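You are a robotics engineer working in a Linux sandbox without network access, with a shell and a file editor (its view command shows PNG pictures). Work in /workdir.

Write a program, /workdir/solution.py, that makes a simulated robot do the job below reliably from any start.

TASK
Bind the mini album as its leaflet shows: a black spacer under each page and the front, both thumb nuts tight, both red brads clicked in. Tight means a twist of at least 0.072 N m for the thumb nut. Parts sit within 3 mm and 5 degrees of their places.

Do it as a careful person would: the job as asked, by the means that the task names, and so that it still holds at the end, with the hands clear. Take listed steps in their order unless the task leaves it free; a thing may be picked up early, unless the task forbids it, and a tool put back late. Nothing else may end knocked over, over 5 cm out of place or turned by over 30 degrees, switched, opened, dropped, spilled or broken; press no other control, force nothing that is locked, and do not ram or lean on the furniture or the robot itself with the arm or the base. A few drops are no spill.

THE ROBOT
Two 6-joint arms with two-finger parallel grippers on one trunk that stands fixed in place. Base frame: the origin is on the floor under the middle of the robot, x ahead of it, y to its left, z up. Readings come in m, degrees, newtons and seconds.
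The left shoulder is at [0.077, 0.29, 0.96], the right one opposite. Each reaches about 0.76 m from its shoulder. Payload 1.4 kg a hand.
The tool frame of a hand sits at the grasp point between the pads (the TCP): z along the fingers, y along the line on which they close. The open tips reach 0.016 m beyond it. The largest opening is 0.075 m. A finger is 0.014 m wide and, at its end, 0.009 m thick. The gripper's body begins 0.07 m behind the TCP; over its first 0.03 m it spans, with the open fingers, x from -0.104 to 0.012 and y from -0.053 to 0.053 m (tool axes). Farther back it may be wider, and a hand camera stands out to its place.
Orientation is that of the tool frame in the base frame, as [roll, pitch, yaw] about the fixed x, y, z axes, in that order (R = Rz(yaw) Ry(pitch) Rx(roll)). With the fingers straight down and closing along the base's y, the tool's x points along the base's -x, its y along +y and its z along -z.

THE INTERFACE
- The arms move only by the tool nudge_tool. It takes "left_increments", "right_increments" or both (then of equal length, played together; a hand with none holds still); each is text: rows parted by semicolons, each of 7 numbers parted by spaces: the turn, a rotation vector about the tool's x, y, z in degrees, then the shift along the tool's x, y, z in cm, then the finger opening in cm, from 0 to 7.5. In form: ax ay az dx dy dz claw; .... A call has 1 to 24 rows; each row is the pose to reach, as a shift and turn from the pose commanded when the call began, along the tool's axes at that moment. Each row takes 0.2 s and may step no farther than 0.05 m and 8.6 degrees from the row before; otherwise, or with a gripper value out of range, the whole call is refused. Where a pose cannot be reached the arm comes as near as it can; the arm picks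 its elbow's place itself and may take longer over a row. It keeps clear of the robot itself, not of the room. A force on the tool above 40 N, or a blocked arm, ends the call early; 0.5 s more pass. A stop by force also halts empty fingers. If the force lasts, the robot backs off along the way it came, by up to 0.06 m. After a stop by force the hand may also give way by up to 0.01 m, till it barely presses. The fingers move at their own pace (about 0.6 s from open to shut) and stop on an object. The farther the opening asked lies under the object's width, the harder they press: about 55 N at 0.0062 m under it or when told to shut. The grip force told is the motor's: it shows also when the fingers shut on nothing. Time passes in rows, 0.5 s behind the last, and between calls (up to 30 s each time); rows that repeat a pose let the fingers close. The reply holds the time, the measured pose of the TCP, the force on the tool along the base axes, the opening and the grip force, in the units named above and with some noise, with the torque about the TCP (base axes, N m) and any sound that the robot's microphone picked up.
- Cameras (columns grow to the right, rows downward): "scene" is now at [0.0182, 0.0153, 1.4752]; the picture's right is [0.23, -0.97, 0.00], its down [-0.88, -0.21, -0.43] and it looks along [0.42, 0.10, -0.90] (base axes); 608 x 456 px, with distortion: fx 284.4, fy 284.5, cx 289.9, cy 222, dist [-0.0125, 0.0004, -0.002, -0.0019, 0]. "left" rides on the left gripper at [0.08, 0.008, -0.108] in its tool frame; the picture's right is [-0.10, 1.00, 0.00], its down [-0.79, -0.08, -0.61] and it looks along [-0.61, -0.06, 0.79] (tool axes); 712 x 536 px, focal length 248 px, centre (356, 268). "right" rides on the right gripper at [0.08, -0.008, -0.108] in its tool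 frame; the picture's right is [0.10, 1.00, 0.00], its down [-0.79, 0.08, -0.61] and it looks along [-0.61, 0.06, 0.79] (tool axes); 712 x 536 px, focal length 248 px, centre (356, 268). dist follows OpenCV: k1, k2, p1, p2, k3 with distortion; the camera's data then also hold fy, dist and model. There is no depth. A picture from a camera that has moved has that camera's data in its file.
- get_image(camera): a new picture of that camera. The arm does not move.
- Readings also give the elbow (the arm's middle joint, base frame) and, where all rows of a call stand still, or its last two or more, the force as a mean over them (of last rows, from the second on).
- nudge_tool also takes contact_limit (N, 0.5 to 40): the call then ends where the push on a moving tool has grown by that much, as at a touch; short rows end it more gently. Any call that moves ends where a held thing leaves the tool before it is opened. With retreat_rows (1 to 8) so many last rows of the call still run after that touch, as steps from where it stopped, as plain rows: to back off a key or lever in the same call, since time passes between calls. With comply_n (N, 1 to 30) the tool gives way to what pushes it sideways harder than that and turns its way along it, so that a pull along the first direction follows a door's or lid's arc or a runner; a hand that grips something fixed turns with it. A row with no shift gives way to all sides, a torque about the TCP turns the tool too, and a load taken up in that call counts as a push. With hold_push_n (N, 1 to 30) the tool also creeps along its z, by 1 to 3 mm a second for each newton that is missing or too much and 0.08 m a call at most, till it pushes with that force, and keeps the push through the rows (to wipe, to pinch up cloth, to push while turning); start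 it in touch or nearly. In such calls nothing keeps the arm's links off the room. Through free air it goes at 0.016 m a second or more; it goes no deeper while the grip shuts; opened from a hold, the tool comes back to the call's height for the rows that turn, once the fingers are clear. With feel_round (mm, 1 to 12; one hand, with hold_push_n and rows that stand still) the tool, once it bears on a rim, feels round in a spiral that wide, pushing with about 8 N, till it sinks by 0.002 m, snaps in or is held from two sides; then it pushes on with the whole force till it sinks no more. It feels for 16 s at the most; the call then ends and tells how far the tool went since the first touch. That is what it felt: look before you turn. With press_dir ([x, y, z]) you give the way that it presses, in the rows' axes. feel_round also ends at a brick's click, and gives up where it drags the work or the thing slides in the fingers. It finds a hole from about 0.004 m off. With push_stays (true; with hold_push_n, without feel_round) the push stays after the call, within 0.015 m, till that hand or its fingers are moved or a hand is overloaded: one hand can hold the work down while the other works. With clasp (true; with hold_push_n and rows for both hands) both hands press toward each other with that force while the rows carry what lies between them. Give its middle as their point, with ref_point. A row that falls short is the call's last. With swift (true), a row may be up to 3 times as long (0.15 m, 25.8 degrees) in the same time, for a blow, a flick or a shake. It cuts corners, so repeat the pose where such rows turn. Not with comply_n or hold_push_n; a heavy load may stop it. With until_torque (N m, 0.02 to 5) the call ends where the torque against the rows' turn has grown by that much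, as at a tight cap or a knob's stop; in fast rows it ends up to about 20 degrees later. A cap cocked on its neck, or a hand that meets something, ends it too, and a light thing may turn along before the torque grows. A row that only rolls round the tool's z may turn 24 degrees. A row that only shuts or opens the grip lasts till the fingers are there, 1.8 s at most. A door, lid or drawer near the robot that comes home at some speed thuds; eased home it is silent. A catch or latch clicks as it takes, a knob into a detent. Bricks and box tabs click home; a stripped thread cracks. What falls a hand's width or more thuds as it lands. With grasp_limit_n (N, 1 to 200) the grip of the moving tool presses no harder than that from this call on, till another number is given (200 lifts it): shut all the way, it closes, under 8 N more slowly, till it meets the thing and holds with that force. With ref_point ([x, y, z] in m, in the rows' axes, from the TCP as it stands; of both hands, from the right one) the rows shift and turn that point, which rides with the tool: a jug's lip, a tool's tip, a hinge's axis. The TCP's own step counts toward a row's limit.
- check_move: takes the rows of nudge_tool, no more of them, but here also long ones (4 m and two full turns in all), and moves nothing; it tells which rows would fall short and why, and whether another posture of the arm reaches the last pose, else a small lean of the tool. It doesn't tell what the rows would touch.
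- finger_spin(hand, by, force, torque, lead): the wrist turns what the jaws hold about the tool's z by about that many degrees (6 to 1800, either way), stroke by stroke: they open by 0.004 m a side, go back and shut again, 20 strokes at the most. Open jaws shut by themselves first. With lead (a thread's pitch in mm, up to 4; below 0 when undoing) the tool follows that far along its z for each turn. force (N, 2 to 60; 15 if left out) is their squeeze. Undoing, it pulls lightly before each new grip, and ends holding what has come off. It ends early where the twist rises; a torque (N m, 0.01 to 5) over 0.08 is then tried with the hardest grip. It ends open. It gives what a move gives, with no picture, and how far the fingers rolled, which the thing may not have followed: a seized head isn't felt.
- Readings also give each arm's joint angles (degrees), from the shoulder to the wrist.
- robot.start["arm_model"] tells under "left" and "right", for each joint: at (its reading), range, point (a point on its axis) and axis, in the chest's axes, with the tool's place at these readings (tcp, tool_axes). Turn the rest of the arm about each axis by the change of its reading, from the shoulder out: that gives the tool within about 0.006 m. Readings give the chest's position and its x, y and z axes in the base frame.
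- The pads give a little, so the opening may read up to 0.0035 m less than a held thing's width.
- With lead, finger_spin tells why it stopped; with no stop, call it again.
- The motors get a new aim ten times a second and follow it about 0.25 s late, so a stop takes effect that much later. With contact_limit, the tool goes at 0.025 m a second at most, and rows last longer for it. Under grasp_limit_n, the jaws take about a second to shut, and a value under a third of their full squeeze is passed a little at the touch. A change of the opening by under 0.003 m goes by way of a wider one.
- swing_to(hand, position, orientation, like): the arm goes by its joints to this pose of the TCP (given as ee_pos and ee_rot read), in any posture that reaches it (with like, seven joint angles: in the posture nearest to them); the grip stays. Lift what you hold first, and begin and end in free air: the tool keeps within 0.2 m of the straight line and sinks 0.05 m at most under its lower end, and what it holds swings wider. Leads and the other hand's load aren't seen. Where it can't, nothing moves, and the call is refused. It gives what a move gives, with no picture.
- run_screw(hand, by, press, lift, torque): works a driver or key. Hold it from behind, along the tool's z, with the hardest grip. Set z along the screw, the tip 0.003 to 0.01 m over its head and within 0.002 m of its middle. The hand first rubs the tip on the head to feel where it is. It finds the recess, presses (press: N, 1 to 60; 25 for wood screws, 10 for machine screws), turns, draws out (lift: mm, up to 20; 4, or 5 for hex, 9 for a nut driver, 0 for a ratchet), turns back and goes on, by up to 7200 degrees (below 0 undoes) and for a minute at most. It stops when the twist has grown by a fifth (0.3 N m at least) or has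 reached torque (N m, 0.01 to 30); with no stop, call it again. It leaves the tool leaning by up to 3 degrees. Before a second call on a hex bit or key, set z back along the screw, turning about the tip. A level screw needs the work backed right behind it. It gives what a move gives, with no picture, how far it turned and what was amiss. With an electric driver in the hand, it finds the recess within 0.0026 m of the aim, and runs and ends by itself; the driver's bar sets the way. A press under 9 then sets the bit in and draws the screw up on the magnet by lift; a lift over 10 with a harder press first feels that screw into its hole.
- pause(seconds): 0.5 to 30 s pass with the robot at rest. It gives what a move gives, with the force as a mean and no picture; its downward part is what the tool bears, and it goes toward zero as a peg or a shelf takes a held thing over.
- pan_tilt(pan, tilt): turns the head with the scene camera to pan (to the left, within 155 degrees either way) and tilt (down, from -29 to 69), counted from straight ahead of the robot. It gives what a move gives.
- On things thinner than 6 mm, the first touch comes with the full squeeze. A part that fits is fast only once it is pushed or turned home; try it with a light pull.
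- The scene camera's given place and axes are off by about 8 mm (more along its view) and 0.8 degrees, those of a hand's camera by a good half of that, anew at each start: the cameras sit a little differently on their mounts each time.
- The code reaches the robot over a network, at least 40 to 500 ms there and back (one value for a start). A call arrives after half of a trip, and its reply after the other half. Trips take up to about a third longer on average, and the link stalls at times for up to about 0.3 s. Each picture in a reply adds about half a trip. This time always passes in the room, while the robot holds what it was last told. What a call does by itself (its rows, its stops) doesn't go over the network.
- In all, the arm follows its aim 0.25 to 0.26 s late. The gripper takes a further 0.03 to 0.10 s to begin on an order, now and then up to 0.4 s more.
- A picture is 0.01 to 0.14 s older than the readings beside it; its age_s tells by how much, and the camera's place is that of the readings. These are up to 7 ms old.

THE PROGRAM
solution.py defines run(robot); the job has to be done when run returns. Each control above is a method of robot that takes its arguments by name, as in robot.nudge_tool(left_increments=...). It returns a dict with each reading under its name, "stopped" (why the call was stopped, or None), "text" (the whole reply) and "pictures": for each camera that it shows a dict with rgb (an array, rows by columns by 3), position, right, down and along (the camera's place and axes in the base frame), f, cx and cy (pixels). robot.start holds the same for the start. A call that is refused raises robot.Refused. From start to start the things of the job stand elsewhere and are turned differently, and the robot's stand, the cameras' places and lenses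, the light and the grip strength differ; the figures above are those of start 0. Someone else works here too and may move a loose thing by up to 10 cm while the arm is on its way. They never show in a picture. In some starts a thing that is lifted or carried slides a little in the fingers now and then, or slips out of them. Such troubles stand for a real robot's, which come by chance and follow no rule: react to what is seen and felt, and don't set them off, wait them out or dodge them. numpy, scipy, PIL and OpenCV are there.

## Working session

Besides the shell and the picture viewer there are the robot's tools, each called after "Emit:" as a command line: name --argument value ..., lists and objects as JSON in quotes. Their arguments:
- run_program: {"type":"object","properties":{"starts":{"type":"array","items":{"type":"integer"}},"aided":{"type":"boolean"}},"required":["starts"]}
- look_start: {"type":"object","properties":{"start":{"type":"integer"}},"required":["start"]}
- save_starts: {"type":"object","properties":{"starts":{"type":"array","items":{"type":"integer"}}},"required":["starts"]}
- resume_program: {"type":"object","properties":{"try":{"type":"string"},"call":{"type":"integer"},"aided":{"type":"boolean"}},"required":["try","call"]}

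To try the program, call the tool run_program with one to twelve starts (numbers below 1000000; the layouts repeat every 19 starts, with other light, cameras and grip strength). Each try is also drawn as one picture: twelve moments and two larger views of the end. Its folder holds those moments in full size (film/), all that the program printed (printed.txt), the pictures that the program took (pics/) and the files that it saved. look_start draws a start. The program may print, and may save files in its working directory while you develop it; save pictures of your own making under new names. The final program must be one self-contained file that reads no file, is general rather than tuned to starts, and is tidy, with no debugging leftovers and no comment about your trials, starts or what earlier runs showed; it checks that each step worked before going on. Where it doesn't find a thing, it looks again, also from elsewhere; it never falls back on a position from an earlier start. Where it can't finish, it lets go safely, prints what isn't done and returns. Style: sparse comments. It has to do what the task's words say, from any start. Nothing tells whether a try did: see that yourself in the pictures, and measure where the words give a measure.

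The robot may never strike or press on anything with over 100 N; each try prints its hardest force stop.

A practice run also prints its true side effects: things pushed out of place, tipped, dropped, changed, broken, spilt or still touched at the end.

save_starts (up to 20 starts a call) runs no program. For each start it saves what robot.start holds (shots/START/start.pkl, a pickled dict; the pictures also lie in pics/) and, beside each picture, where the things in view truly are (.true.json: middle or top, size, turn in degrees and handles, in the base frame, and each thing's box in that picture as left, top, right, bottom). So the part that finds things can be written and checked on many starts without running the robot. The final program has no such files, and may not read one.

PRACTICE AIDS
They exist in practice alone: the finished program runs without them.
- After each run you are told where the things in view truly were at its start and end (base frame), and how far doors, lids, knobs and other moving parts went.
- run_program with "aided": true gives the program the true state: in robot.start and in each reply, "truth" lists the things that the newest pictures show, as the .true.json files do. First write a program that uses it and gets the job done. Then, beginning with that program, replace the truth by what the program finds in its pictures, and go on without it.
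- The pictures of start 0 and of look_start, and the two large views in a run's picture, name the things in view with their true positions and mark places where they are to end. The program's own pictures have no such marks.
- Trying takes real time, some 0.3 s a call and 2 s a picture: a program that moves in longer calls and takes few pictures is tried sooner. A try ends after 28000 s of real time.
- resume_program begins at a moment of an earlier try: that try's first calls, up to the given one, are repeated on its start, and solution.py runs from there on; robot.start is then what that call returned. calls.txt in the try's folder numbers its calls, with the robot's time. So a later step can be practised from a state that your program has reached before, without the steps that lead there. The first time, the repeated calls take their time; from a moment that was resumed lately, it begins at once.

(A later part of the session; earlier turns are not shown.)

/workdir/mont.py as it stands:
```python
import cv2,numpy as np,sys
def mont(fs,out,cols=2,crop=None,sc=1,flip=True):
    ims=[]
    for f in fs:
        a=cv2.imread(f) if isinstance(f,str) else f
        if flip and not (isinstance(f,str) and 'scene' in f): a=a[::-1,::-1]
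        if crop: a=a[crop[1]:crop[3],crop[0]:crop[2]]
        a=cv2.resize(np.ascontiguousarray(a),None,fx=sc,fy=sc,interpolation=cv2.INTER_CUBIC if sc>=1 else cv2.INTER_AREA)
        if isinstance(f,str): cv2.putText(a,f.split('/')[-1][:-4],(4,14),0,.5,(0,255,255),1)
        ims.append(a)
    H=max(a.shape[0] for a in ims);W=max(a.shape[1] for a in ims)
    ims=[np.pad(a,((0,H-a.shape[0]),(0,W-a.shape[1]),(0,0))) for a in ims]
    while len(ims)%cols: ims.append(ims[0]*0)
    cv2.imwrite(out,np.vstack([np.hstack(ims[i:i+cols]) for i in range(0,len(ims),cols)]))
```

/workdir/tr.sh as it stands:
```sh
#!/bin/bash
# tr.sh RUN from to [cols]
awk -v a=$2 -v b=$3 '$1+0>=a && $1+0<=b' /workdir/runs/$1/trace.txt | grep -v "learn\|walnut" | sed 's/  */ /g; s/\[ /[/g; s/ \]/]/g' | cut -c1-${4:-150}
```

Emit:
run_program --starts '[240,241,242,243,244,245,246,247,248,249,250,251]'

```text
start 240: the program ran to its end; ended at 1190 s after 675 calls; force stops 0; side effects: none; picture: runs/034_start240/film.png
truly, at the start (base frame, m): spacer strip middle [0.425, 0.152, 0.76], turned 44.0 degrees; album page middle [0.27, 0.079, 0.761], turned -139.0 degrees; spacer strip middle [0.457, 0.118, 0.76], turned 44.0 degrees; album page middle [0.604, -0.207, 0.761], turned 50.0 degrees; spacer strip middle [0.49, 0.084, 0.76], turned 44.0 degrees; album page middle [0.534, -0.149, 0.761], turned 50.0 degrees; spacer strip middle [0.522, 0.051, 0.76], turned 44.0 degrees; album page middle [0.211, 0.147, 0.761], turned -139.0 degrees; spacer strip middle [0.555, 0.017, 0.76], turned 44.0 degrees; album front middle [0.319, 0.282, 0.759], turned -50.0 degrees; thumb nut middle [0.582, -0.047, 0.752], turned -137.0 degrees; berry brad middle [0.614, -0.009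, 0.757], turned -141.0 degrees; thumb nut middle [0.672, -0.133, 0.752], turned -141.0 degrees; berry brad middle [0.646, -0.048, 0.757], turned -141.0 degrees; album back middle [0.377, -0.026, 0.778], turned -45.0 degrees; page rest middle [0.24, 0.113, 0.751], turned -49.0 degrees
truly, at the end (base frame, m): album page middle [0.376, -0.026, 0.767], turned -45.0 degrees; spacer strip middle [0.391, -0.012, 0.78], turned -45.0 degrees; album page middle [0.376, -0.027, 0.773], turned -45.0 degrees; spacer strip middle [0.391, -0.012, 0.774], turned -45.0 degrees; album page middle [0.376, -0.027, 0.779], turned -45.0 degrees; spacer strip middle [0.391, -0.011, 0.768], turned -45.0 degrees; album page middle [0.376, -0.026, 0.784], turned -45.0 degrees; spacer strip middle [0.391, -0.012, 0.762], turned 135.0 degrees; album front middle [0.376, -0.026, 0.789], turned -45.0 degrees; thumb nut middle [0.419, -0.04, 0.797], turned 147.0 degrees; berry brad middle [0.332, -0.001, 0.793], turned -112.0 degrees; thumb nut middle [0.362, 0.017, 0.797], turned 130.0 degrees; berry brad middle [0.401, -0.07, 0.793], turned -173.0 degrees; red gift box right lid wing middle [0.205, 0.432, 0.746], turned to 0.0 degrees (shut 90.0, open 0.0); cover rest middle [0.319, 0.282, 0.751], turned 40.0 degrees; red gift box lid middle [0.14, 0.494, 0.746], turned to -0.0 degrees (shut 90.0, open 0.0)
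truly, parts that move: red gift box right lid wing turns from 90 (shut) to 0 (open) degrees: 0 at the start, 0 to 0 on the way, 0 at the end; red gift box right back ear turns from 90 (shut) to 0 (open) degrees: 0 at the start, 0 to 0 on the way, 0 at the end; red gift box right inner wall turns from 90 (shut) to 0 (open) degrees: 0 at the start, 0 to 0 on the way, 0 at the end; red gift box right outer wall turns from 90 (shut) to 0 (open) degrees: -0 at the start, -0 to -0 on the way, -0 at the end; red gift box lid turns from 90 (shut) to 0 (open) degrees: -0 at the start, -0 to -0 on the way, -0 at the end
The album is bound.

start 241: the program ran to its end; ended at 1200 s after 587 calls; force stops 0; side effects: none; picture: runs/034_start241/film.png
truly, at the start (base frame, m): spacer strip middle [0.432, 0.13, 0.76], turned 46.0 degrees; album page middle [0.29, 0.128, 0.761], turned -134.0 degrees; spacer strip middle [0.466, 0.098, 0.76], turned 46.0 degrees; album page middle [0.557, -0.209, 0.761], turned 39.0 degrees; spacer strip middle [0.5, 0.065, 0.76], turned 46.0 degrees; album page middle [0.501, -0.139, 0.761], turned 39.0 degrees; spacer strip middle [0.533, 0.032, 0.76], turned 46.0 degrees; album page middle [0.225, 0.19, 0.761], turned -134.0 degrees; spacer strip middle [0.567, 0.0, 0.76], turned 46.0 degrees; album front middle [0.319, 0.278, 0.759], turned -54.0 degrees; thumb nut middle [0.6, -0.106, 0.752], turned -142.0 degrees; berry brad middle [0.645, -0.053, 0.757], turned -129.0 degrees; thumb nut middle [0.67, -0.162, 0.752], turned -112.0 degrees; berry brad middle [0.683, -0.084, 0.757], turned -129.0 degrees; cover rest middle [0.319, 0.278, 0.751], turned 36.0 degrees; page rest middle [0.258, 0.159, 0.751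], turned -44.0 degrees
truly, at the end (base frame, m): spacer strip middle [0.391, -0.012, 0.786], turned -45.0 degrees; album page middle [0.376, -0.026, 0.767], turned -45.0 degrees; spacer strip middle [0.391, -0.013, 0.78], turned -45.0 degrees; album page middle [0.376, -0.026, 0.773], turned -45.0 degrees; album page middle [0.376, -0.026, 0.779], turned -45.0 degrees; album page middle [0.377, -0.027, 0.785], turned -45.0 degrees; album front middle [0.376, -0.027, 0.789], turned -45.0 degrees; thumb nut middle [0.419, -0.04, 0.797], turned 149.0 degrees; berry brad middle [0.332, -0.001, 0.793], turned -130.0 degrees; thumb nut middle [0.363, 0.016, 0.797], turned -154.0 degrees; berry brad middle [0.402, -0.07, 0.793], turned -158.0 degrees; red gift box right lid wing middle [0.205, 0.432, 0.746], turned to 0.0 degrees (shut 90.0, open 0.0); cover rest middle [0.319, 0.278, 0.751], turned 36.0 degrees; red gift box lid middle [0.14, 0.494, 0.746], turned to -0.0 degrees (shut 90.0, open 0.0); red gift box tuck flap middle [0.19, 0.543, 0.746], turned to -0.0 degrees (shut 90.0, open 0.0); page rest middle [0.258, 0.159, 0.751], turned -44.0 degrees
truly, parts that move: red gift box right lid wing turns from 90 (shut) to 0 (open) degrees: 0 at the start, 0 to 0 on the way, 0 at the end; red gift box right inner wall turns from 90 (shut) to 0 (open) degrees: 0 at the start, 0 to 0 on the way, 0 at the end; red gift box lid turns from 90 (shut) to 0 (open) degrees: -0 at the start, -0 to -0 on the way, -0 at the end; red gift box tuck flap turns from 90 (shut) to 0 (open) degrees: -0 at the start, -0 to -0 on the way, -0 at the end; red gift box right wall top turns from 90 (shut) to 0 (open) degrees: -0 at the start, -0 to -0 on the way, -0 at the end
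The album is bound.

start 242: the program ran to its end; ended at 1038 s after 605 calls; force stops 0; side effects: none; picture: runs/034_start242/film.png
truly, at the start (base frame, m): spacer strip middle [0.407, 0.134, 0.76], turned 49.0 degrees; album page middle [0.279, 0.135, 0.761], turned -137.0 degrees; spacer strip middle [0.443, 0.104, 0.76], turned 49.0 degrees; album page middle [0.577, -0.221, 0.761], turned 32.0 degrees; spacer strip middle [0.478, 0.073, 0.76], turned 49.0 degrees; album page middle [0.529, -0.144, 0.761], turned 32.0 degrees; spacer strip middle [0.514, 0.042, 0.76], turned 49.0 degrees; album page middle [0.218, 0.201, 0.761], turned -137.0 degrees; spacer strip middle [0.549, 0.011, 0.76], turned 49.0 degrees; album front middle [0.317, 0.271, 0.759], turned -51.0 degrees; thumb nut middle [0.484, -0.076, 0.752], turned -151.0 degrees; thumb nut middle [0.602, -0.07, 0.752], turned -110.0 degrees; page rest middle [0.248, 0.168, 0.751], turned -47.0 degrees; album back middle [0.377, -0.026, 0.778], turned -45.0 degrees; cover rest middle [0.317, 0.271, 0.751], turned 39.0 degrees; spacer rest middle [0.478, 0.073, 0.751], turned -41.0 degrees
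truly, at the end (base frame, m): spacer strip middle [0.391, -0.012, 0.786], turned -45.0 degrees; album page middle [0.377, -0.026, 0.767], turned -45.0 degrees; spacer strip middle [0.391, -0.012, 0.78], turned -45.0 degrees; album page middle [0.376, -0.026, 0.773], turned -45.0 degrees; spacer strip middle [0.391, -0.011, 0.774], turned -45.0 degrees; album page middle [0.376, -0.026, 0.779], turned -45.0 degrees; spacer strip middle [0.392, -0.011, 0.768], turned -45.0 degrees; album page middle [0.377, -0.026, 0.785], turned -45.0 degrees; spacer strip middle [0.391, -0.011, 0.762], turned -45.0 degrees; album front middle [0.377, -0.026, 0.789], turned -45.0 degrees; thumb nut middle [0.419, -0.04, 0.797], turned 160.0 degrees; berry brad middle [0.333, 0.0, 0.793], turned -115.0 degrees; thumb nut middle [0.363, 0.017, 0.797], turned -162.0 degrees; berry brad middle [0.402, -0.07, 0.793], turned -144.0 degrees; red gift box right lid wing middle [0.205, 0.432, 0.746], turned to 0.0 degrees (shut 90.0, open 0.0); cover rest middle [0.317, 0.271, 0.751], turned 39.0 degrees
truly, parts that move: red gift box right lid wing turns from 90 (shut) to 0 (open) degrees: 0 at the start, 0 to 0 on the way, 0 at the end; red gift box lid turns from 90 (shut) to 0 (open) degrees: -0 at the start, -0 to -0 on the way, -0 at the end; red gift box tuck flap turns from 90 (shut) to 0 (open) degrees: -0 at the start, -0 to -0 on the way, -0 at the end; red gift box right inner wall turns from 90 (shut) to 0 (open) degrees: 0 at the start, 0 to 0 on the way, 0 at the end
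The album is bound.

start 243: the program ran to its end; ended at 1395 s after 617 calls; force stops 0; side effects: none; picture: runs/034_start243/film.png
truly, at the start (base frame, m): spacer strip middle [0.407, 0.148, 0.76], turned 49.0 degrees; album page middle [0.271, 0.14, 0.761], turned -133.0 degrees; spacer strip middle [0.442, 0.117, 0.76], turned 49.0 degrees; album page middle [0.594, -0.196, 0.761], turned 41.0 degrees; spacer strip middle [0.477, 0.086, 0.76], turned 49.0 degrees; album page middle [0.534, -0.128, 0.761], turned 41.0 degrees; spacer strip middle [0.512, 0.055, 0.76], turned 49.0 degrees; album page middle [0.205, 0.202, 0.761], turned -133.0 degrees; spacer strip middle [0.548, 0.024, 0.76], turned 49.0 degrees; album front middle [0.326, 0.277, 0.759], turned -48.0 degrees; thumb nut middle [0.598, -0.027, 0.752], turned -140.0 degrees; berry brad middle [0.662, -0.107, 0.757], turned -116.0 degrees; thumb nut middle [0.616, -0.067, 0.752], turned -106.0 degrees; berry brad middle [0.707, -0.129, 0.757], turned -116.0 degrees; page rest middle [0.238, 0.171, 0.751], turned -43.0 degrees; cover rest middle [0.326, 0.277, 0.751], turned 42.0 degrees
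truly, at the end (base frame, m): spacer strip middle [0.391, -0.011, 0.786], turned -45.0 degrees; album page middle [0.376, -0.026, 0.767], turned -45.0 degrees; spacer strip middle [0.39, -0.012, 0.78], turned -45.0 degrees; album page middle [0.376, -0.026, 0.773], turned -45.0 degrees; spacer strip middle [0.391, -0.011, 0.774], turned -45.0 degrees; album page middle [0.376, -0.026, 0.779], turned -45.0 degrees; album page middle [0.376, -0.026, 0.784], turned -45.0 degrees; spacer strip middle [0.391, -0.012, 0.762], turned -45.0 degrees; album front middle [0.376, -0.027, 0.789], turned -45.0 degrees; thumb nut middle [0.419, -0.04, 0.797], turned 151.0 degrees; berry brad middle [0.333, -0.001, 0.793], turned -86.0 degrees; thumb nut middle [0.363, 0.017, 0.797], turned -165.0 degrees; berry brad middle [0.402, -0.071, 0.793], turned -147.0 degrees; red gift box right lid wing middle [0.205, 0.432, 0.746], turned to 0.0 degrees (shut 90.0, open 0.0); cover rest middle [0.326, 0.277, 0.751], turned 42.0 degrees; red gift box lid middle [0.14, 0.493, 0.746], turned to -0.0 degrees (shut 90.0, open 0.0)
truly, parts that move: red gift box right lid wing turns from 90 (shut) to 0 (open) degrees: 0 at the start, 0 to 0 on the way, 0 at the end; red gift box right back ear turns from 90 (shut) to 0 (open) degrees: 0 at the start, 0 to 0 on the way, 0 at the end; red gift box lid turns from 90 (shut) to 0 (open) degrees: -0 at the start, -0 to -0 on the way, -0 at the end
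the cream lies out of reach
The album is bound.

start 244: the program ran to its end; ended at 1096 s after 608 calls; force stops 0; side effects: none; picture: runs/034_start244/film.png
truly, at the start (base frame, m): spacer strip middle [0.408, 0.158, 0.76], turned 43.0 degrees; album page middle [0.274, 0.091, 0.761], turned -135.0 degrees; spacer strip middle [0.441, 0.124, 0.76], turned 43.0 degrees; album page middle [0.593, -0.202, 0.761], turned 57.0 degrees; spacer strip middle [0.473, 0.09, 0.76], turned 43.0 degrees; album page middle [0.518, -0.153, 0.761], turned 57.0 degrees; spacer strip middle [0.505, 0.056, 0.76], turned 43.0 degrees; album page middle [0.21, 0.155, 0.761], turned -135.0 degrees; spacer strip middle [0.538, 0.022, 0.76], turned 43.0 degrees; album front middle [0.324, 0.258, 0.759], turned -64.0 degrees; thumb nut middle [0.504, -0.064, 0.752], turned -137.0 degrees; thumb nut middle [0.584, -0.075, 0.752], turned -105.0 degrees; page rest middle [0.242, 0.123, 0.751], turned -45.0 degrees; cover rest middle [0.324, 0.258, 0.751], turned 26.0 degrees; album back middle [0.377, -0.026, 0.778], turned -45.0 degrees; spacer rest middle [0.473, 0.09, 0.751], turned -47.0 degrees
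truly, at the end (base frame, m): spacer strip middle [0.39, -0.012, 0.786], turned -45.0 degrees; album page middle [0.376, -0.026, 0.767], turned -45.0 degrees; spacer strip middle [0.391, -0.012, 0.78], turned -45.0 degrees; album page middle [0.376, -0.027, 0.773], turned -45.0 degrees; spacer strip middle [0.391, -0.012, 0.774], turned -45.0 degrees; album page middle [0.376, -0.026, 0.779], turned -45.0 degrees; spacer strip middle [0.391, -0.011, 0.768], turned -45.0 degrees; album page middle [0.376, -0.027, 0.785], turned -45.0 degrees; spacer strip middle [0.39, -0.012, 0.762], turned -45.0 degrees; album front middle [0.377, -0.027, 0.789], turned -45.0 degrees; thumb nut middle [0.419, -0.04, 0.797], turned 155.0 degrees; berry brad middle [0.333, -0.001, 0.793], turned -119.0 degrees; thumb nut middle [0.362, 0.017, 0.797], turned -149.0 degrees; berry brad middle [0.402, -0.07, 0.793], turned -177.0 degrees; red gift box right lid wing middle [0.205, 0.432, 0.746], turned to 0.0 degrees (shut 90.0, open 0.0); cover rest middle [0.324, 0.258, 0.751], turned 26.0 degrees
truly, parts that move: red gift box right lid wing turns from 90 (shut) to 0 (open) degrees: 0 at the start, 0 to 0 on the way, 0 at the end; red gift box right back ear turns from 90 (shut) to 0 (open) degrees: 0 at the start, 0 to 0 on the way, 0 at the end; red gift box right inner wall turns from 90 (shut) to 0 (open) degrees: 0 at the start, 0 to 0 on the way, 0 at the end; red gift box lid turns from 90 (shut) to 0 (open) degrees: -0 at the start, -0 to -0 on the way, -0 at the end; red gift box tuck flap turns from 90 (shut) to 0 (open) degrees: -0 at the start, -0 to -0 on the way, -0 at the end; red gift box right wall top turns from 90 (shut) to 0 (open) degrees: -0 at the start,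 -0 to -0 on the way, -0 at the end
The album is bound.

start 245: the program ran to its end; ended at 1336 s after 625 calls; force stops 0; side effects: none; picture: runs/034_start245/film.png
truly, at the start (base frame, m): spacer strip middle [0.41, 0.146, 0.76], turned 39.0 degrees; album page middle [0.267, 0.076, 0.761], turned -134.0 degrees; spacer strip middle [0.439, 0.11, 0.76], turned 39.0 degrees; album page middle [0.589, -0.202, 0.761], turned 42.0 degrees; spacer strip middle [0.468, 0.073, 0.76], turned 39.0 degrees; album page middle [0.529, -0.135, 0.761], turned 42.0 degrees; spacer strip middle [0.498, 0.036, 0.76], turned 39.0 degrees; album page middle [0.202, 0.138, 0.761], turned -134.0 degrees; spacer strip middle [0.527, -0.001, 0.76], turned 39.0 degrees; album front middle [0.325, 0.256, 0.759], turned -59.0 degrees; thumb nut middle [0.619, -0.057, 0.752], turned -95.0 degrees; berry brad middle [0.651, -0.021, 0.757], turned -135.0 degrees; thumb nut middle [0.661, -0.092, 0.752], turned -146.0 degrees; berry brad middle [0.686, -0.056, 0.757], turned -135.0 degrees; page rest middle [0.234, 0.107, 0.751], turned -44.0 degrees; album back middle [0.377, -0.026, 0.778], turned -45.0 degrees
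truly, at the end (base frame, m): spacer strip middle [0.39, -0.012, 0.786], turned -45.0 degrees; album page middle [0.377, -0.027, 0.767], turned -45.0 degrees; album page middle [0.377, -0.027, 0.773], turned -45.0 degrees; album page middle [0.376, -0.026, 0.779], turned -45.0 degrees; spacer strip middle [0.391, -0.012, 0.768], turned -45.0 degrees; album page middle [0.377, -0.027, 0.785], turned -45.0 degrees; spacer strip middle [0.391, -0.012, 0.762], turned -45.0 degrees; album front middle [0.376, -0.027, 0.789], turned -45.0 degrees; thumb nut middle [0.419, -0.04, 0.797], turned -167.0 degrees; berry brad middle [0.332, -0.001, 0.793], turned -104.0 degrees; thumb nut middle [0.363, 0.016, 0.797], turned 141.0 degrees; berry brad middle [0.401, -0.071, 0.793], turned -164.0 degrees; red gift box right lid wing middle [0.205, 0.432, 0.746], turned to 0.0 degrees (shut 90.0, open 0.0); cover rest middle [0.325, 0.256, 0.751], turned 31.0 degrees; red gift box lid middle [0.14, 0.494, 0.746], turned to -0.0 degrees (shut 90.0, open 0.0); red gift box tuck flap middle [0.19, 0.543, 0.746], turned to -0.0 degrees (shut 90.0, open 0.0)
truly, parts that move: red gift box right lid wing turns from 90 (shut) to 0 (open) degrees: 0 at the start, 0 to 0 on the way, 0 at the end; red gift box right back ear turns from 90 (shut) to 0 (open) degrees: 0 at the start, 0 to 0 on the way, 0 at the end; red gift box lid turns from 90 (shut) to 0 (open) degrees: -0 at the start, -0 to -0 on the way, -0 at the end; red gift box tuck flap turns from 90 (shut) to 0 (open) degrees: -0 at the start, -0 to -0 on the way, -0 at the end
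The album is bound.

start 246: the program ran to its end; ended at 1206 s after 665 calls; force stops 0; side effects: none; picture: runs/034_start246/film.png
truly, at the start (base frame, m): spacer strip middle [0.416, 0.146, 0.76], turned 45.0 degrees; album page middle [0.276, 0.138, 0.761], turned -129.0 degrees; spacer strip middle [0.45, 0.113, 0.76], turned 45.0 degrees; album page middle [0.602, -0.198, 0.761], turned 45.0 degrees; spacer strip middle [0.483, 0.08, 0.76], turned 45.0 degrees; album page middle [0.539, -0.134, 0.761], turned 45.0 degrees; spacer strip middle [0.516, 0.047, 0.76], turned 45.0 degrees; album page middle [0.206, 0.195, 0.761], turned -129.0 degrees; spacer strip middle [0.549, 0.014, 0.76], turned 45.0 degrees; album front middle [0.361, 0.24, 0.759], turned -53.0 degrees; thumb nut middle [0.574, -0.035, 0.752], turned -139.0 degrees; berry brad middle [0.675, -0.017, 0.757], turned -109.0 degrees; thumb nut middle [0.625, -0.064, 0.752], turned -159.0 degrees; berry brad middle [0.722, -0.034, 0.757], turned -109.0 degrees; page rest middle [0.241, 0.166, 0.751], turned -39.0 degrees; cover rest middle [0.361, 0.24, 0.751], turned 37.0 degrees
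truly, at the end (base frame, m): spacer strip middle [0.392, -0.012, 0.786], turned -45.0 degrees; album page middle [0.378, -0.026, 0.767], turned -45.0 degrees; spacer strip middle [0.392, -0.012, 0.78], turned -45.0 degrees; album page middle [0.377, -0.026, 0.773], turned -45.0 degrees; spacer strip middle [0.392, -0.012, 0.774], turned -45.0 degrees; album page middle [0.377, -0.026, 0.779], turned -45.0 degrees; spacer strip middle [0.392, -0.011, 0.768], turned -45.0 degrees; album page middle [0.377, -0.026, 0.784], turned -45.0 degrees; spacer strip middle [0.392, -0.011, 0.762], turned -45.0 degrees; album front middle [0.377, -0.027, 0.789], turned -45.0 degrees; thumb nut middle [0.42, -0.04, 0.797], turned 146.0 degrees; berry brad middle [0.333, -0.001, 0.793], turned -80.0 degrees; thumb nut middle [0.363, 0.017, 0.797], turned 138.0 degrees; berry brad middle [0.402, -0.07, 0.793], turned -106.0 degrees; red gift box right lid wing middle [0.205, 0.432, 0.746], turned to 0.0 degrees (shut 90.0, open 0.0); red gift box lid middle [0.14, 0.494, 0.746], turned to -0.0 degrees (shut 90.0, open 0.0)
truly, parts that move: red gift box right lid wing turns from 90 (shut) to 0 (open) degrees: 0 at the start, 0 to 0 on the way, 0 at the end; red gift box right inner wall turns from 90 (shut) to 0 (open) degrees: 0 at the start, 0 to 0 on the way, 0 at the end; red gift box lid turns from 90 (shut) to 0 (open) degrees: -0 at the start, -0 to -0 on the way, -0 at the end
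The album is bound.

start 247: the program ran to its end; ended at 1517 s after 705 calls; force stops 0; side effects: none; picture: runs/034_start247/film.png
truly, at the start (base frame, m): spacer strip middle [0.412, 0.16, 0.76], turned 38.0 degrees; album page middle [0.259, 0.115, 0.761], turned -143.0 degrees; spacer strip middle [0.441, 0.123, 0.76], turned 38.0 degrees; album page middle [0.59, -0.182, 0.761], turned 58.0 degrees; spacer strip middle [0.47, 0.086, 0.76], turned 38.0 degrees; album page middle [0.514, -0.134, 0.761], turned 58.0 degrees; spacer strip middle [0.498, 0.049, 0.76], turned 38.0 degrees; album page middle [0.206, 0.188, 0.761], turned -143.0 degrees; spacer strip middle [0.527, 0.012, 0.76], turned 38.0 degrees; album front middle [0.328, 0.275, 0.759], turned -45.0 degrees; thumb nut middle [0.578, -0.046, 0.752], turned -148.0 degrees; berry brad middle [0.624, -0.009, 0.757], turned -148.0 degrees; thumb nut middle [0.683, -0.138, 0.752], turned -134.0 degrees; berry brad middle [0.65, -0.052, 0.757], turned -148.0 degrees; album back middle [0.377, -0.026, 0.778], turned -45.0 degrees; page rest middle [0.233, 0.152, 0.751], turned -53.0 degrees
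truly, at the end (base frame, m): spacer strip middle [0.392, -0.012, 0.786], turned -45.0 degrees; album page middle [0.377, -0.026, 0.767], turned -45.0 degrees; spacer strip middle [0.392, -0.012, 0.78], turned -45.0 degrees; album page middle [0.376, -0.026, 0.773], turned -45.0 degrees; spacer strip middle [0.391, -0.011, 0.774], turned -45.0 degrees; album page middle [0.377, -0.026, 0.779], turned -45.0 degrees; spacer strip middle [0.391, -0.011, 0.768], turned -45.0 degrees; album page middle [0.377, -0.026, 0.785], turned -45.0 degrees; spacer strip middle [0.391, -0.011, 0.762], turned -45.0 degrees; album front middle [0.377, -0.026, 0.789], turned -45.0 degrees; thumb nut middle [0.42, -0.04, 0.797], turned 160.0 degrees; berry brad middle [0.324, 0.0, 0.797], turned -81.0 degrees; thumb nut middle [0.363, 0.017, 0.797], turned 164.0 degrees; berry brad middle [0.65, -0.052, 0.757], turned -146.0 degrees; red gift box right lid wing middle [0.205, 0.432, 0.746], turned to 0.0 degrees (shut 90.0, open 0.0); cover rest middle [0.328, 0.275, 0.751], turned 45.0 degrees
truly, parts that move: red gift box right lid wing turns from 90 (shut) to 0 (open) degrees: 0 at the start, 0 to 0 on the way, 0 at the end; red gift box right back ear turns from 90 (shut) to 0 (open) degrees: 0 at the start, 0 to 0 on the way, 0 at the end; red gift box right inner wall turns from 90 (shut) to 0 (open) degrees: 0 at the start, 0 to 0 on the way, 0 at the end; red gift box right outer wall turns from 90 (shut) to 0 (open) degrees: -0 at the start, -0 to -0 on the way, -0 at the end; red gift box lid turns from 90 (shut) to 0 (open) degrees: -0 at the start, -0 to -0 on the way, -0 at the end; red gift box back wall turns from 90 (shut) to 0 (open) degrees: -0 at the start, -0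 to -0 on the way, -0 at the end; red gift box tuck flap turns from 90 (shut) to 0 (open) degrees: -0 at the start, -0 to -0 on the way, -0 at the end; red gift box left lid wing turns from 90 (shut) to 0 (open) degrees: 0 at the start, 0 to 0 on the way, 0 at the end
the brad is not in its hole
the brad is not fitted
Not done: brad, brad

start 248: the program ran to its end; ended at 1105 s after 620 calls; force stops 0; side effects: none; picture: runs/034_start248/film.png
truly, at the start (base frame, m): spacer strip middle [0.414, 0.131, 0.76], turned 45.0 degrees; album page middle [0.276, 0.109, 0.761], turned -144.0 degrees; spacer strip middle [0.447, 0.098, 0.76], turned 45.0 degrees; album page middle [0.59, -0.218, 0.761], turned 53.0 degrees; spacer strip middle [0.481, 0.065, 0.76], turned 45.0 degrees; album page middle [0.518, -0.164, 0.761], turned 53.0 degrees; spacer strip middle [0.514, 0.031, 0.76], turned 45.0 degrees; album page middle [0.223, 0.181, 0.761], turned -144.0 degrees; spacer strip middle [0.547, -0.002, 0.76], turned 45.0 degrees; album front middle [0.321, 0.259, 0.759], turned -38.0 degrees; thumb nut middle [0.599, -0.039, 0.752], turned -105.0 degrees; berry brad middle [0.634, -0.072, 0.757], turned -131.0 degrees; thumb nut middle [0.59, -0.096, 0.752], turned -135.0 degrees; berry brad middle [0.671, -0.105, 0.757], turned -131.0 degrees; page rest middle [0.249, 0.145, 0.751], turned -54.0 degrees; album back middle [0.377, -0.026, 0.778], turned -45.0 degrees
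truly, at the end (base frame, m): spacer strip middle [0.391, -0.012, 0.786], turned -45.0 degrees; album page middle [0.376, -0.026, 0.767], turned -45.0 degrees; spacer strip middle [0.391, -0.012, 0.78], turned -45.0 degrees; album page middle [0.376, -0.026, 0.773], turned -45.0 degrees; spacer strip middle [0.39, -0.012, 0.774], turned -45.0 degrees; album page middle [0.376, -0.027, 0.779], turned -45.0 degrees; spacer strip middle [0.39, -0.012, 0.768], turned -45.0 degrees; album page middle [0.376, -0.026, 0.785], turned -45.0 degrees; spacer strip middle [0.391, -0.012, 0.762], turned -45.0 degrees; album front middle [0.376, -0.027, 0.789], turned -45.0 degrees; thumb nut middle [0.363, 0.017, 0.797], turned -164.0 degrees; berry brad middle [0.332, -0.001, 0.793], turned -102.0 degrees; thumb nut middle [0.419, -0.04, 0.797], turned 165.0 degrees; berry brad middle [0.401, -0.07, 0.793], turned -160.0 degrees; red gift box right lid wing middle [0.205, 0.432, 0.746], turned to 0.0 degrees (shut 90.0, open 0.0); cover rest middle [0.321, 0.259, 0.751], turned 52.0 degrees
truly, parts that move: red gift box right lid wing turns from 90 (shut) to 0 (open) degrees: 0 at the start, 0 to 0 on the way, 0 at the end
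The album is bound.

start 249: the program ran to its end; ended at 1119 s after 633 calls; force stops 0; side effects: none; picture: runs/034_start249/film.png
truly, at the start (base frame, m): spacer strip middle [0.404, 0.128, 0.76], turned 45.0 degrees; album page middle [0.282, 0.093, 0.761], turned -135.0 degrees; spacer strip middle [0.437, 0.095, 0.76], turned 45.0 degrees; album page middle [0.585, -0.208, 0.761], turned 52.0 degrees; spacer strip middle [0.47, 0.062, 0.76], turned 45.0 degrees; album page middle [0.514, -0.153, 0.761], turned 52.0 degrees; spacer strip middle [0.504, 0.029, 0.76], turned 45.0 degrees; album page middle [0.219, 0.157, 0.761], turned -135.0 degrees; spacer strip middle [0.537, -0.004, 0.76], turned 45.0 degrees; album front middle [0.327, 0.229, 0.759], turned -29.0 degrees; thumb nut middle [0.619, -0.065, 0.752], turned -148.0 degrees; berry brad middle [0.635, -0.005, 0.757], turned -140.0 degrees; thumb nut middle [0.646, -0.097, 0.752], turned -113.0 degrees; page rest middle [0.25, 0.125, 0.751], turned -45.0 degrees; cover rest middle [0.327, 0.229, 0.751], turned 61.0 degrees; album back middle [0.377, -0.026, 0.778], turned -45.0 degrees
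truly, at the end (base frame, m): spacer strip middle [0.391, -0.012, 0.786], turned -45.0 degrees; album page middle [0.377, -0.026, 0.767], turned -45.0 degrees; spacer strip middle [0.391, -0.012, 0.78], turned -45.0 degrees; album page middle [0.377, -0.026, 0.773], turned -45.0 degrees; album page middle [0.377, -0.026, 0.779], turned -45.0 degrees; spacer strip middle [0.391, -0.011, 0.768], turned -45.0 degrees; album page middle [0.377, -0.027, 0.784], turned -45.0 degrees; spacer strip middle [0.391, -0.012, 0.762], turned -45.0 degrees; album front middle [0.377, -0.027, 0.789], turned -44.0 degrees; thumb nut middle [0.363, 0.016, 0.797], turned 120.0 degrees; berry brad middle [0.333, -0.002, 0.793], turned -110.0 degrees; thumb nut middle [0.42, -0.04, 0.797], turned 141.0 degrees; berry brad middle [0.403, -0.07, 0.793], turned -107.0 degrees; red gift box right lid wing middle [0.205, 0.432, 0.746], turned to 0.0 degrees (shut 90.0, open 0.0); red gift box lid middle [0.14, 0.494, 0.746], turned to -0.0 degrees (shut 90.0, open 0.0); cover rest middle [0.327, 0.229, 0.751], turned 61.0 degrees
truly, parts that move: red gift box right lid wing turns from 90 (shut) to 0 (open) degrees: 0 at the start, 0 to 0 on the way, 0 at the end; red gift box right inner wall turns from 90 (shut) to 0 (open) degrees: 0 at the start, 0 to 0 on the way, 0 at the end; red gift box lid turns from 90 (shut) to 0 (open) degrees: -0 at the start, -0 to -0 on the way, -0 at the end; red gift box right back ear turns from 90 (shut) to 0 (open) degrees: 0 at the start, 0 to 0 on the way, 0 at the end
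The album is bound.

start 250: the program ran to its end; ended at 1208 s after 608 calls; force stops 0; side effects: none; picture: runs/034_start250/film.png
truly, at the start (base frame, m): spacer strip middle [0.411, 0.158, 0.76], turned 40.0 degrees; album page middle [0.268, 0.111, 0.761], turned -138.0 degrees; spacer strip middle [0.441, 0.122, 0.76], turned 40.0 degrees; album page middle [0.556, -0.195, 0.761], turned 50.0 degrees; spacer strip middle [0.471, 0.086, 0.76], turned 40.0 degrees; album page middle [0.487, -0.137, 0.761], turned 50.0 degrees; spacer strip middle [0.501, 0.05, 0.76], turned 40.0 degrees; album page middle [0.208, 0.178, 0.761], turned -138.0 degrees; spacer strip middle [0.532, 0.014, 0.76], turned 40.0 degrees; album front middle [0.3, 0.264, 0.759], turned -51.0 degrees; thumb nut middle [0.592, -0.1, 0.752], turned -112.0 degrees; berry brad middle [0.637, -0.021, 0.757], turned -139.0 degrees; thumb nut middle [0.652, -0.123, 0.752], turned -115.0 degrees; berry brad middle [0.67, -0.059, 0.757], turned -139.0 degrees; cover rest middle [0.3, 0.264, 0.751], turned 39.0 degrees; album back middle [0.377, -0.026, 0.778], turned -45.0 degrees
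truly, at the end (base frame, m): spacer strip middle [0.391, -0.013, 0.786], turned -45.0 degrees; album page middle [0.377, -0.027, 0.767], turned -45.0 degrees; spacer strip middle [0.391, -0.013, 0.78], turned -45.0 degrees; album page middle [0.377, -0.027, 0.773], turned -45.0 degrees; album page middle [0.376, -0.027, 0.779], turned -45.0 degrees; spacer strip middle [0.391, -0.012, 0.768], turned -44.0 degrees; album page middle [0.377, -0.027, 0.784], turned -45.0 degrees; spacer strip middle [0.392, -0.012, 0.762], turned -45.0 degrees; album front middle [0.377, -0.027, 0.789], turned -45.0 degrees; thumb nut middle [0.42, -0.04, 0.797], turned -177.0 degrees; berry brad middle [0.333, -0.001, 0.793], turned -140.0 degrees; thumb nut middle [0.363, 0.016, 0.797], turned -168.0 degrees; berry brad middle [0.402, -0.07, 0.793], turned -169.0 degrees; red gift box right lid wing middle [0.205, 0.432, 0.746], turned to 0.0 degrees (shut 90.0, open 0.0); cover rest middle [0.3, 0.264, 0.751], turned 39.0 degrees; red gift box lid middle [0.14, 0.494, 0.746], turned to -0.0 degrees (shut 90.0, open 0.0)
truly, parts that move: red gift box right lid wing turns from 90 (shut) to 0 (open) degrees: 0 at the start, 0 to 0 on the way, 0 at the end; red gift box lid turns from 90 (shut) to 0 (open) degrees: -0 at the start, -0 to -0 on the way, -0 at the end
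The album is bound.

start 251: the program ran to its end; ended at 1161 s after 625 calls; force stops 0; side effects: none; picture: runs/034_start251/film.png
truly, at the start (base frame, m): spacer strip middle [0.398, 0.142, 0.76], turned 51.0 degrees; album page middle [0.276, 0.13, 0.761], turned -129.0 degrees; spacer strip middle [0.434, 0.112, 0.76], turned 51.0 degrees; album page middle [0.574, -0.19, 0.761], turned 41.0 degrees; spacer strip middle [0.471, 0.083, 0.76], turned 51.0 degrees; album page middle [0.514, -0.122, 0.761], turned 41.0 degrees; spacer strip middle [0.507, 0.053, 0.76], turned 51.0 degrees; album page middle [0.206, 0.187, 0.761], turned -129.0 degrees; spacer strip middle [0.543, 0.023, 0.76], turned 51.0 degrees; album front middle [0.33, 0.281, 0.759], turned -74.0 degrees; thumb nut middle [0.582, -0.061, 0.752], turned -139.0 degrees; berry brad middle [0.617, 0.001, 0.757], turned -145.0 degrees; thumb nut middle [0.679, -0.113, 0.752], turned -117.0 degrees; berry brad middle [0.646, -0.04, 0.757], turned -145.0 degrees; album back middle [0.377, -0.026, 0.778], turned -45.0 degrees; page rest middle [0.241, 0.158, 0.751], turned -39.0 degrees
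truly, at the end (base frame, m): spacer strip middle [0.391, -0.012, 0.786], turned -45.0 degrees; album page middle [0.376, -0.027, 0.767], turned -45.0 degrees; spacer strip middle [0.391, -0.012, 0.78], turned -45.0 degrees; album page middle [0.376, -0.027, 0.773], turned -45.0 degrees; spacer strip middle [0.391, -0.012, 0.774], turned -45.0 degrees; album page middle [0.376, -0.027, 0.779], turned -45.0 degrees; spacer strip middle [0.391, -0.012, 0.768], turned -45.0 degrees; album page middle [0.376, -0.027, 0.785], turned -45.0 degrees; spacer strip middle [0.391, -0.012, 0.762], turned -45.0 degrees; album front middle [0.377, -0.026, 0.789], turned -45.0 degrees; thumb nut middle [0.419, -0.04, 0.797], turned 155.0 degrees; berry brad middle [0.333, -0.001, 0.793], turned -145.0 degrees; thumb nut middle [0.363, 0.017, 0.797], turned 171.0 degrees; berry brad middle [0.402, -0.07, 0.793], turned -177.0 degrees; red gift box right lid wing middle [0.205, 0.432, 0.746], turned to 0.0 degrees (shut 90.0, open 0.0); cover rest middle [0.33, 0.281, 0.751], turned 16.0 degrees
truly, parts that move: red gift box right lid wing turns from 90 (shut) to 0 (open) degrees: 0 at the start, 0 to 0 on the way, 0 at the end; red gift box right inner wall turns from 90 (shut) to 0 (open) degrees: 0 at the start, 0 to 0 on the way, 0 at the end; red gift box lid turns from 90 (shut) to 0 (open) degrees: -0 at the start, -0 to -0 on the way, -0 at the end; red gift box tuck flap turns from 90 (shut) to 0 (open) degrees: -0 at the start, -0 to -0 on the way, -0 at the end; red gift box right wall top turns from 90 (shut) to 0 (open) degrees: -0 at the start, -0 to -0 on the way, -0 at the end; red gift box right back ear turns from 90 (shut) to 0 (open) degrees: 0 at the start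, 0 to 0 on the way, 0 at the end
The album is bound.
```

```bash
cd /workdir && grep -n "==== brad" runs/034_start247/trace.txt | head; T=$(grep "==== brad" runs/034_start247/trace.txt | head -1 | awk '{print $1}'); ./tr.sh 034_start247 $T $((T+170)) 170 | grep -v "grip ->" | head -150
```

```text
1038: 1149  click_in ==== brad call 530
1127: 1235  click_in ==== brad call 573
1149: 1271  click_in ==== brad call 588
 1149 go -> [413. -27. 842.] x1 off [-0.63 0.44 -1.22] [0.32 -0.01 -0.27] F [0.4, 0.7, -2.1] w 26.2
 1149 lock [0. 0. 0.5] 0.7
 1149 o148 brass 0.94 36 [-0.02 0.08 0.39 -0.03 -0.01 0.] 
 1149 knob_height -> 0.89 hand [-2.49 -0.24 28.63] head -59
 1149 click_in ==== brad call 530
 1149 plan -> brad w14 cost 25 right grip [-6. -3. 18.] tilt 40
 1152 go -> [414. -28. 846.] x1 off [0.29 -0.14 2.13] [0.16 -0.16 -0.2] F [-5.5, -2.9, -1.6] w 32.2
 1155 go -> [612. -3. 846.] x1 off [-1.85 2.41 -1.18] [0.08 0.07 0.51] F [-2.2, 0.7, 0.3] w 32.2
 1156 go -> [612. -3. 825.] x1 off [-0.13 -0.58 -0.95] [-0.17 0.04 0.12] F [-2.2, -0.9, 0.7] w 32.2
 1156 lock [0. 0. 0.] 0.76
 1156 o149 pine 0.86 223 [-0.03 3.09 0.1 -1.65 0.38 -0.5] (8 fits)
 1156 o149 red 1.0 29 [0.03 0.02 3.06 0.01 0. -0.] (3 fits)
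 1156 sight_knob -> True [621.4 2.2 759.6] yaw 0.0 lean 0.0 sd [1.07 0.72 0.74]
 1159 go -> [615. -1. 796.] x1 off [-1.24 -0.77 -1.78] [-0.31 0.3 -0.16] F [2.9, 0.3, -0.3] w 32.2
 1159 lock [0. 0. 0.] 0.68
 1159 o150 red 1.0 29 [0.2 0.56 3.63 0.01 0. -0.] (3 fits)
 1159 sight_knob -> True [621.7 2.6 759.8] yaw 0.0 lean 0.0 sd [1. 0.66 0.56]
 1161 go -> [615. -1. 785.] x1 off [-0.52 0.67 -0.28] [0.02 0.37 -0.21] F [-1.2, -1.2, 1.1] w 32.2
 1161 lock [-0.16 -0.15 -0.63] 0.67
 1161 o151 red 1.0 30 [-0.12 0.64 2.19 0.01 0. 0.] (3 fits)
 1161 sight_knob -> True [622.1 2.7 759.7] yaw 0.0 lean 0.0 sd [0.96 0.63 0.47]
 1164 go -> [616. -1. 778.] x1 off [0.28 0.12 0.22] [0.32 -0.03 0.03] F [0.8, 1.2, 1.6] w 32.2
 1164 lock [-0.63 0.29 -1.32] 0.67
 1164 o152 red 1.0 30 [-0.37 1.32 0.66 0.01 0. 0.] (3 fits)
 1164 sight_knob -> True [622.1 3. 759.6] yaw 0.0 lean 0.0 sd [0.93 0.62 0.41]
 1166 tow -> [647.2 -40.6 759.9] yaw 0.0 lean 0.0
 1168 go -> [616. -1. 790.] x1 off [-0.14 -0.29 -0.92] [-0.12 0.05 0.02] F [5.8, 2.4, -2.8] w 13.1
 1168 enter brad
 1170 go -> [616. -1. 846.] x1 off [1.49 0.5 1.3] [-0.04 -0.25 0.13] F [12.3, 6.7, 0.1] w 13.1
 1173 go -> [328. 3. 846.] x1 off [0.31 -1.45 0.24] [-0.07 -0.02 -0.45] F [2.2, 0.9, -0.5] w 13.1
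 1174 go -> [328. 3. 830.] x1 off [-1.99 -0.77 -2.93] [-0.04 0.23 0.08] F [-0.8, -0.5, 0.8] w 13.1
 1174 lock [0. 0. 1.] 0.7
 1174 o153 red 0.76 17 [-0. 0. -0.47 0. 0. -0.] 
 1174 check -> [5.28 -2.39 11.62] rz 818.2
 1177 go -> [328. 3. 823.] x1 off [-0.23 -1.54 -0.74] [-0.39 0.38 0.23] F [-2.5, -2.1, 1.1] w 13.1
 1179 play -> None off [1.96 -1.09 -0.68] [-0.04 -0.04 -0.47] F [0.6, 0.0, 4.1] M [-0.05, 0.08, 0.01] w 13.1 f 2.6 
 1179 lock [0. 0. 0.5] 0.7
 1179 o154 red 0.71 17 [-0. 0.01 0.18 -0.02 0.01 0.] 
 1179 check -> [7.59 -0.58 4.42] rz 810.8
 1179 feel sway [2.5 2.5]
 1186 play -> None off [-1.27 0.35 -1.49] [0.06 0.49 0.19] F [-0.6, -0.9, 1.1] M [0.1, -0.06, 0.06] w 14.5 f 2.4 
 1186 lock [0. 0. -2.] 0.67
 1186 o155 red 0.81 21 [0. -0.01 0.15 -0. -0. -0.] 
 1186 check -> [-1.43 1.52 0.97] rz 809.3
 1186 feel sway [1. 1.]
 1193 play -> None off [-0.02 -0.04 -0.28] [0.24 0.1 -0.15] F [-0.3, -0.4, 2.0] M [0.06, -0.01, 0.02] w 14.5 f 3.5 
 1193 lock [0. 0. 0.25] 0.63
 1193 o156 red 0.76 21 [0. -0.01 -0.24 -0. -0.01 0.] 
 1193 check -> [-1.51 1.59 0.39] rz 808.5
 1193 enter -> in
 1196 play -> None off [-0.05 1.86 0.61] [0.56 0.32 -0.34] F [-0.8, 0.5, 1.9] M [0.09, -0.03, -0.02] w 14.5 f 3.0 
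 1198 play -> None off [-0.62 1.28 -0.29] [0.54 0.25 -0.31] F [-0.1, 0.5, 5.0] M [-0.02, -0.01, -0.01] w 14.5 f 5.5 
 1204 go -> [325. 9. 843.] x2 off [-0.26 0.36 -1.1] [-0.13 0.23 0.08] F [3.2, 3.2, -2.8] w 25.3
 1204 push_home 
 1210 go -> [330. 10. 846.] x1 off [-0.31 -0.69 -2.13] [-0.38 -0.09 0.15] F [-3.9, -3.5, -0.5] w 0.1
 1210 lock [0. 0. -2.] 0.34
 1210 o157 red 0.21 24 [0.03 0.01 -0.02 -0. 0.01 -0.] 
 1210 knob_height -> None hand [1.56 -1.15 30.74] head -0
 1210 push_home TROUBLE the brad is not in its hole
 1210 click_in TROUBLE the brad is not in its hole
 1210 recover brad
 1212 recover -> None
 1212 find brad
 1214 go -> [330. 9. 876.] x1 off [0.81 -0.61 1.43] [0.24 -0.23 -0.15] F [-4.7, -4.6, -2.2] w 32.1
 1217 go -> [246. -361. 1006.] x1 off [-2.82 0.75 -0.89] [-0.27 0.14 0.11] F [-3.8, 1.0, -3.7] w 32.1
 1221 go -> [269. 76. 911.] x1 off [2.24 2.73 -2.93] [0.56 0.31 0.58] F [-0.4, 0.7, 1.3] w 74.6
 1221 o158 pine 0.47 106 [-2.72 -0.62 -0.53 -0.01 -0.02 -0.68] (4 fits)
 1221 survey -> brad None | brad [647.2 -40.6 759.9] yaw 0.0 lean 0.0
 1225 go -> [250. 379. 1005.] x1 off [1.81 -0.71 2.09] [-0.34 -0.81 -0.61] F [-2.5, 0.1, -1.5] w 74.6
 1228 go -> [289. -67. 911.] x1 off [-0.58 -0.35 -1.68] [-0.14 0.44 -0.33] F [-0.4, -1.7, 0.3] w 74.9
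 1228 o159 pine 0.38 77 [3.33 1.88 -0.31 0.01 0.01 1.57] (4 fits)
 1228 survey -> brad None | brad [647.2 -40.6 759.9] yaw 0.0 lean 0.0
 1231 go -> [307. -76. 911.] x1 off [2.2 2.69 3.03] [0.35 -0.33 0.3] F [-0.9, -1.1, -0.4] w 74.9
 1231 o160 pine 0.48 77 [-1.6 1.95 -0.1 0.01 -0. 1.42] (4 fits)
 1231 survey -> brad None | brad [647.2 -40.6 759.9] yaw 0.0 lean 0.0
 1235 go -> [246. -361. 1006.] x1 off [-0.63 -1.7 2.59] [-0.41 -0.89 0.12] F [-0.9, 0.6, -0.7] w 74.9
 1235 o161 pine 0.81 69 [0.25 0.1 -0.12 -0. -0.02 -2.75] (4 fits)
 1235 survey -> brad [617.7 -0.3 761.3] yaw 0.0 lean 0.0 | brad [645.1 -42.1 761.3] yaw 0.0 lean 0.0
 1235 find -> [617.7 -0.3 761.3] yaw 0.0 lean 0.0
 1235 click_in ==== brad call 573
 1235 plan -> brad w14 cost 31 left grip [-6. 3. 18.] tilt 40
 1242 go -> [611. 3. 846.] x1 off [1.4 -0.66 -5.8] [-0.21 0.04 0.92] F [-4.2, 2.8, 0.1] w 32.1
 1247 go -> [611. 3. 825.] x3 off [-0.3 -1.02 -0.36] [-0.08 -0.15 -0.12] F [3.2, -1.8, 0.1] w 32.1
 1247 o162 pine 0.84 191 [-0.08 -0.01 -0. 0.01 0.12 -0.05] (8 fits)
 1247 sight_knob -> False [617.7 -0.3 761.3] yaw 0.0 lean 0.0 sd [10. 10. 5.]
 1247 find brad
 1251 go -> [611. 2. 876.] x1 off [1.32 -1.25 3.39] [-0.04 -0.42 0.03] F [-7.8, 5.2, -1.8] w 32.1
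 1256 go -> [250. 379. 1005.] x1 off [-1.57 -0.09 -0.59] [0.31 0.11 0.02] F [2.1, -1.4, -0.4] w 32.1
 1260 go -> [538. -43. 911.] x1 off [1.05 2.31 -2.95] [0.81 0.36 -0.42] F [1.2, 0.6, 1.8] w 74.9
 1260 o163 pine 0.89 126 [0.48 -2.55 -1.36 -0.06 -0.02 -2.06] (4 fits)
 1260 survey -> brad None | brad [645.1 -42.1 761.3] yaw 0.0 lean 0.0
 1263 go -> [421. -58. 911.] x1 off [-0.3 -2.79 2.29] [-0.31 0.18 0.42] F [3.6, 1.6, 0.7] w 74.9
 1263 o164 pine 0.84 91 [-0.97 -0.91 -0.97 -0.04 -0.03 -1.97] (4 fits)
 1263 survey -> brad None | brad [645.1 -42.1 761.3] yaw 0.0 lean 0.0
 1266 go -> [307. -76. 911.] x1 off [-0.47 1.99 0.93] [0.09 -0.31 0.14] F [2.1, 0.8, 0.6] w 74.9
 1266 o165 pine 0.53 72 [-2.42 1.03 0.11 0.01 0. 1.61] (4 fits)
 1266 survey -> brad None | brad [645.1 -42.1 761.3] yaw 0.0 lean 0.0
 1271 go -> [246. -361. 1006.] x1 off [0.7 -0.74 0.63] [-0.7 -0.2 0.12] F [-1.4, 1.5, -2.3] w 74.9
 1271 o166 pine 0.81 69 [0.2 0.12 -0.12 -0. -0.02 -2.72] (4 fits)
 1271 survey -> brad [617.7 -0.3 761.3] yaw 0.0 lean 0.0 | brad [645.1 -42.1 761.3] yaw 0.0 lean 0.0
 1271 find -> [617.7 -0.3 761.3] yaw 0.0 lean 0.0
 1271 click_in ==== brad call 588
 1271 plan -> brad w14 cost 31 left grip [-6. 3. 18.] tilt 40
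 1278 go -> [611. 3. 846.] x1 off [2.16 -0.59 4.42] [-0.3 -0.47 0.95] F [-4.5, 3.2, -0.7] w 32.1
 1280 go -> [611. 3. 825.] x1 off [-1.95 -0.54 -2.36] [0.27 0.34 -0.85] F [3.4, -1.2, 0.5] w 32.1
 1280 o167 pine 0.83 189 [-0.15 -0.06 -0.09 -0.07 0.07 -0.05] (8 fits)
 1280 sight_knob -> False [617.7 -0.3 761.3] yaw 0.0 lean 0.0 sd [10. 10. 5.]
 1280 find brad
 1284 go -> [609. 3. 876.] x1 off [3.34 -1.49 9.47] [-0.92 -0.74 -0.31] F [-2.6, 0.9, -0.9] w 32.1
 1289 go -> [250. 379. 1005.] x1 off [-3.96 -0.86 -0.05] [0.84 0.72 0.07] F [3.7, -0.3, 2.5] w 32.1
 1293 go -> [538. -43. 911.] x1 off [0.37 0.87 -1.15] [0.85 0.49 -0.78] F [1.5, 0.9, 0.4] w 74.9
 1293 o168 pine 0.89 125 [0.45 -3.13 -1.28 -0.01 -0.03 -2.06] (4 fits)
 1293 survey -> brad None | brad [645.1 -42.1 761.3] yaw 0.0 lean 0.0
 1296 go -> [421. -58. 911.] x1 off [0.27 -2.39 1.21] [-0.21 -0.12 0.68] F [3.9, 1.7, -0.2] w 74.9
 1296 o169 pine 0.84 91 [-1.01 -0.76 -0.99 -0.03 -0.03 -2.13] (4 fits)
 1296 survey -> brad None | brad [645.1 -42.1 761.3] yaw 0.0 lean 0.0
 1299 go -> [307. -76. 911.] x1 off [-0.34 1.49 1.31] [0.02 0.03 0.02] F [0.9, 0.9, 0.7] w 74.9
 1299 o170 pine 0.51 72 [-0.4 1.26 -0.18 0.01 0. 1.63] (4 fits)
 1299 survey -> brad None | brad [645.1 -42.1 761.3] yaw 0.0 lean 0.0
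 1303 go -> [246. -361. 1006.] x1 off [-1.92 -2.49 1.46] [-0.7 -0.39 -0.08] F [-2.5, 2.9, -4.3] w 74.9
 1303 o171 pine 0.81 68 [0.18 0.11 -0.1 -0. -0.02 -2.66] (4 fits)
 1303 survey -> brad None | brad [645.1 -42.1 761.3] yaw 0.0 lean 0.0
 1309 go -> [489. -146. 911.] x1 off [0.88 3.74 -2.83] [0.71 0.6 -0.24] F [-8.4, -2.1, -1.0] w 74.9
 1309 o172 pine 0.86 96 [-0.15 -4.73 -2.01 -0. -0.06 -10.6] (4 fits)
 1309 survey -> brad None | brad [645.1 -42.1 761.3] yaw 0.0 lean 0.0
 1312 go -> [311. -232. 911.] x1 off [1.74 -1.42 2.37] [0.04 -0.87 0.19] F [-3.4, -0.4, -1.8] w 74.9
 1312 o173 pine 0.46 90 [-1.36 -9.57 1.87 0.01 0. 3.9] (4 fits)
 1312 survey -> brad None | brad [645.1 -42.1 761.3] yaw 0.0 lean 0.0
 1316 go -> [246. -361. 1006.] x1 off [-0.2 -1.28 -0.14] [-0.2 0.5 0.32] F [-1.6, 2.7, -3.1] w 74.9
 1319 go -> [394. 126. 911.] x1 off [-0.92 1.94 -4.03] [0.41 0.49 0.86] F [-3.4, 3.2, -1.2] w 75.1
 1319 o174 pine 0.42 78 [-0.62 -4.17 0.64 0.01 0.01 -2.68] (4 fits)
 1319 survey -> brad None | brad [645.1 -42.1 761.3] yaw 0.0 lean 0.0
```

```bash
cd /workdir && cat ov.py; python3 ov.py 034_start247 152,153,154,155,156,157; ls runs/034_start247/pics | sed -n 150,160p
```

```text
# ov.py RUN n,n,n [x0 y0 x1 y1] [scale] [cols]
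import sys,cv2,numpy as np
from mont import mont
a=sys.argv
d=a[1];ns=[int(x) for x in a[2].split(',')]
crop=tuple(int(x) for x in a[3:7]) if len(a)>6 else None
sc=float(a[7]) if len(a)>7 else .5;cols=int(a[8]) if len(a)>8 else 3
mont([f'runs/{d}/o{n:03d}.jpg' for n in ns],'v/a.png',cols,crop,sc,False)
print(cv2.imread('v/a.png').shape,cv2.imread(f'runs/{d}/o{ns[0]:03d}.jpg').shape)
(842, 1536, 3) (842, 1024, 3)
251_left.png
253_left.json
253_left.png
257_left.json
257_left.png
260_left.json
260_left.png
263_left.json
263_left.png
270_left.json
270_left.png
```

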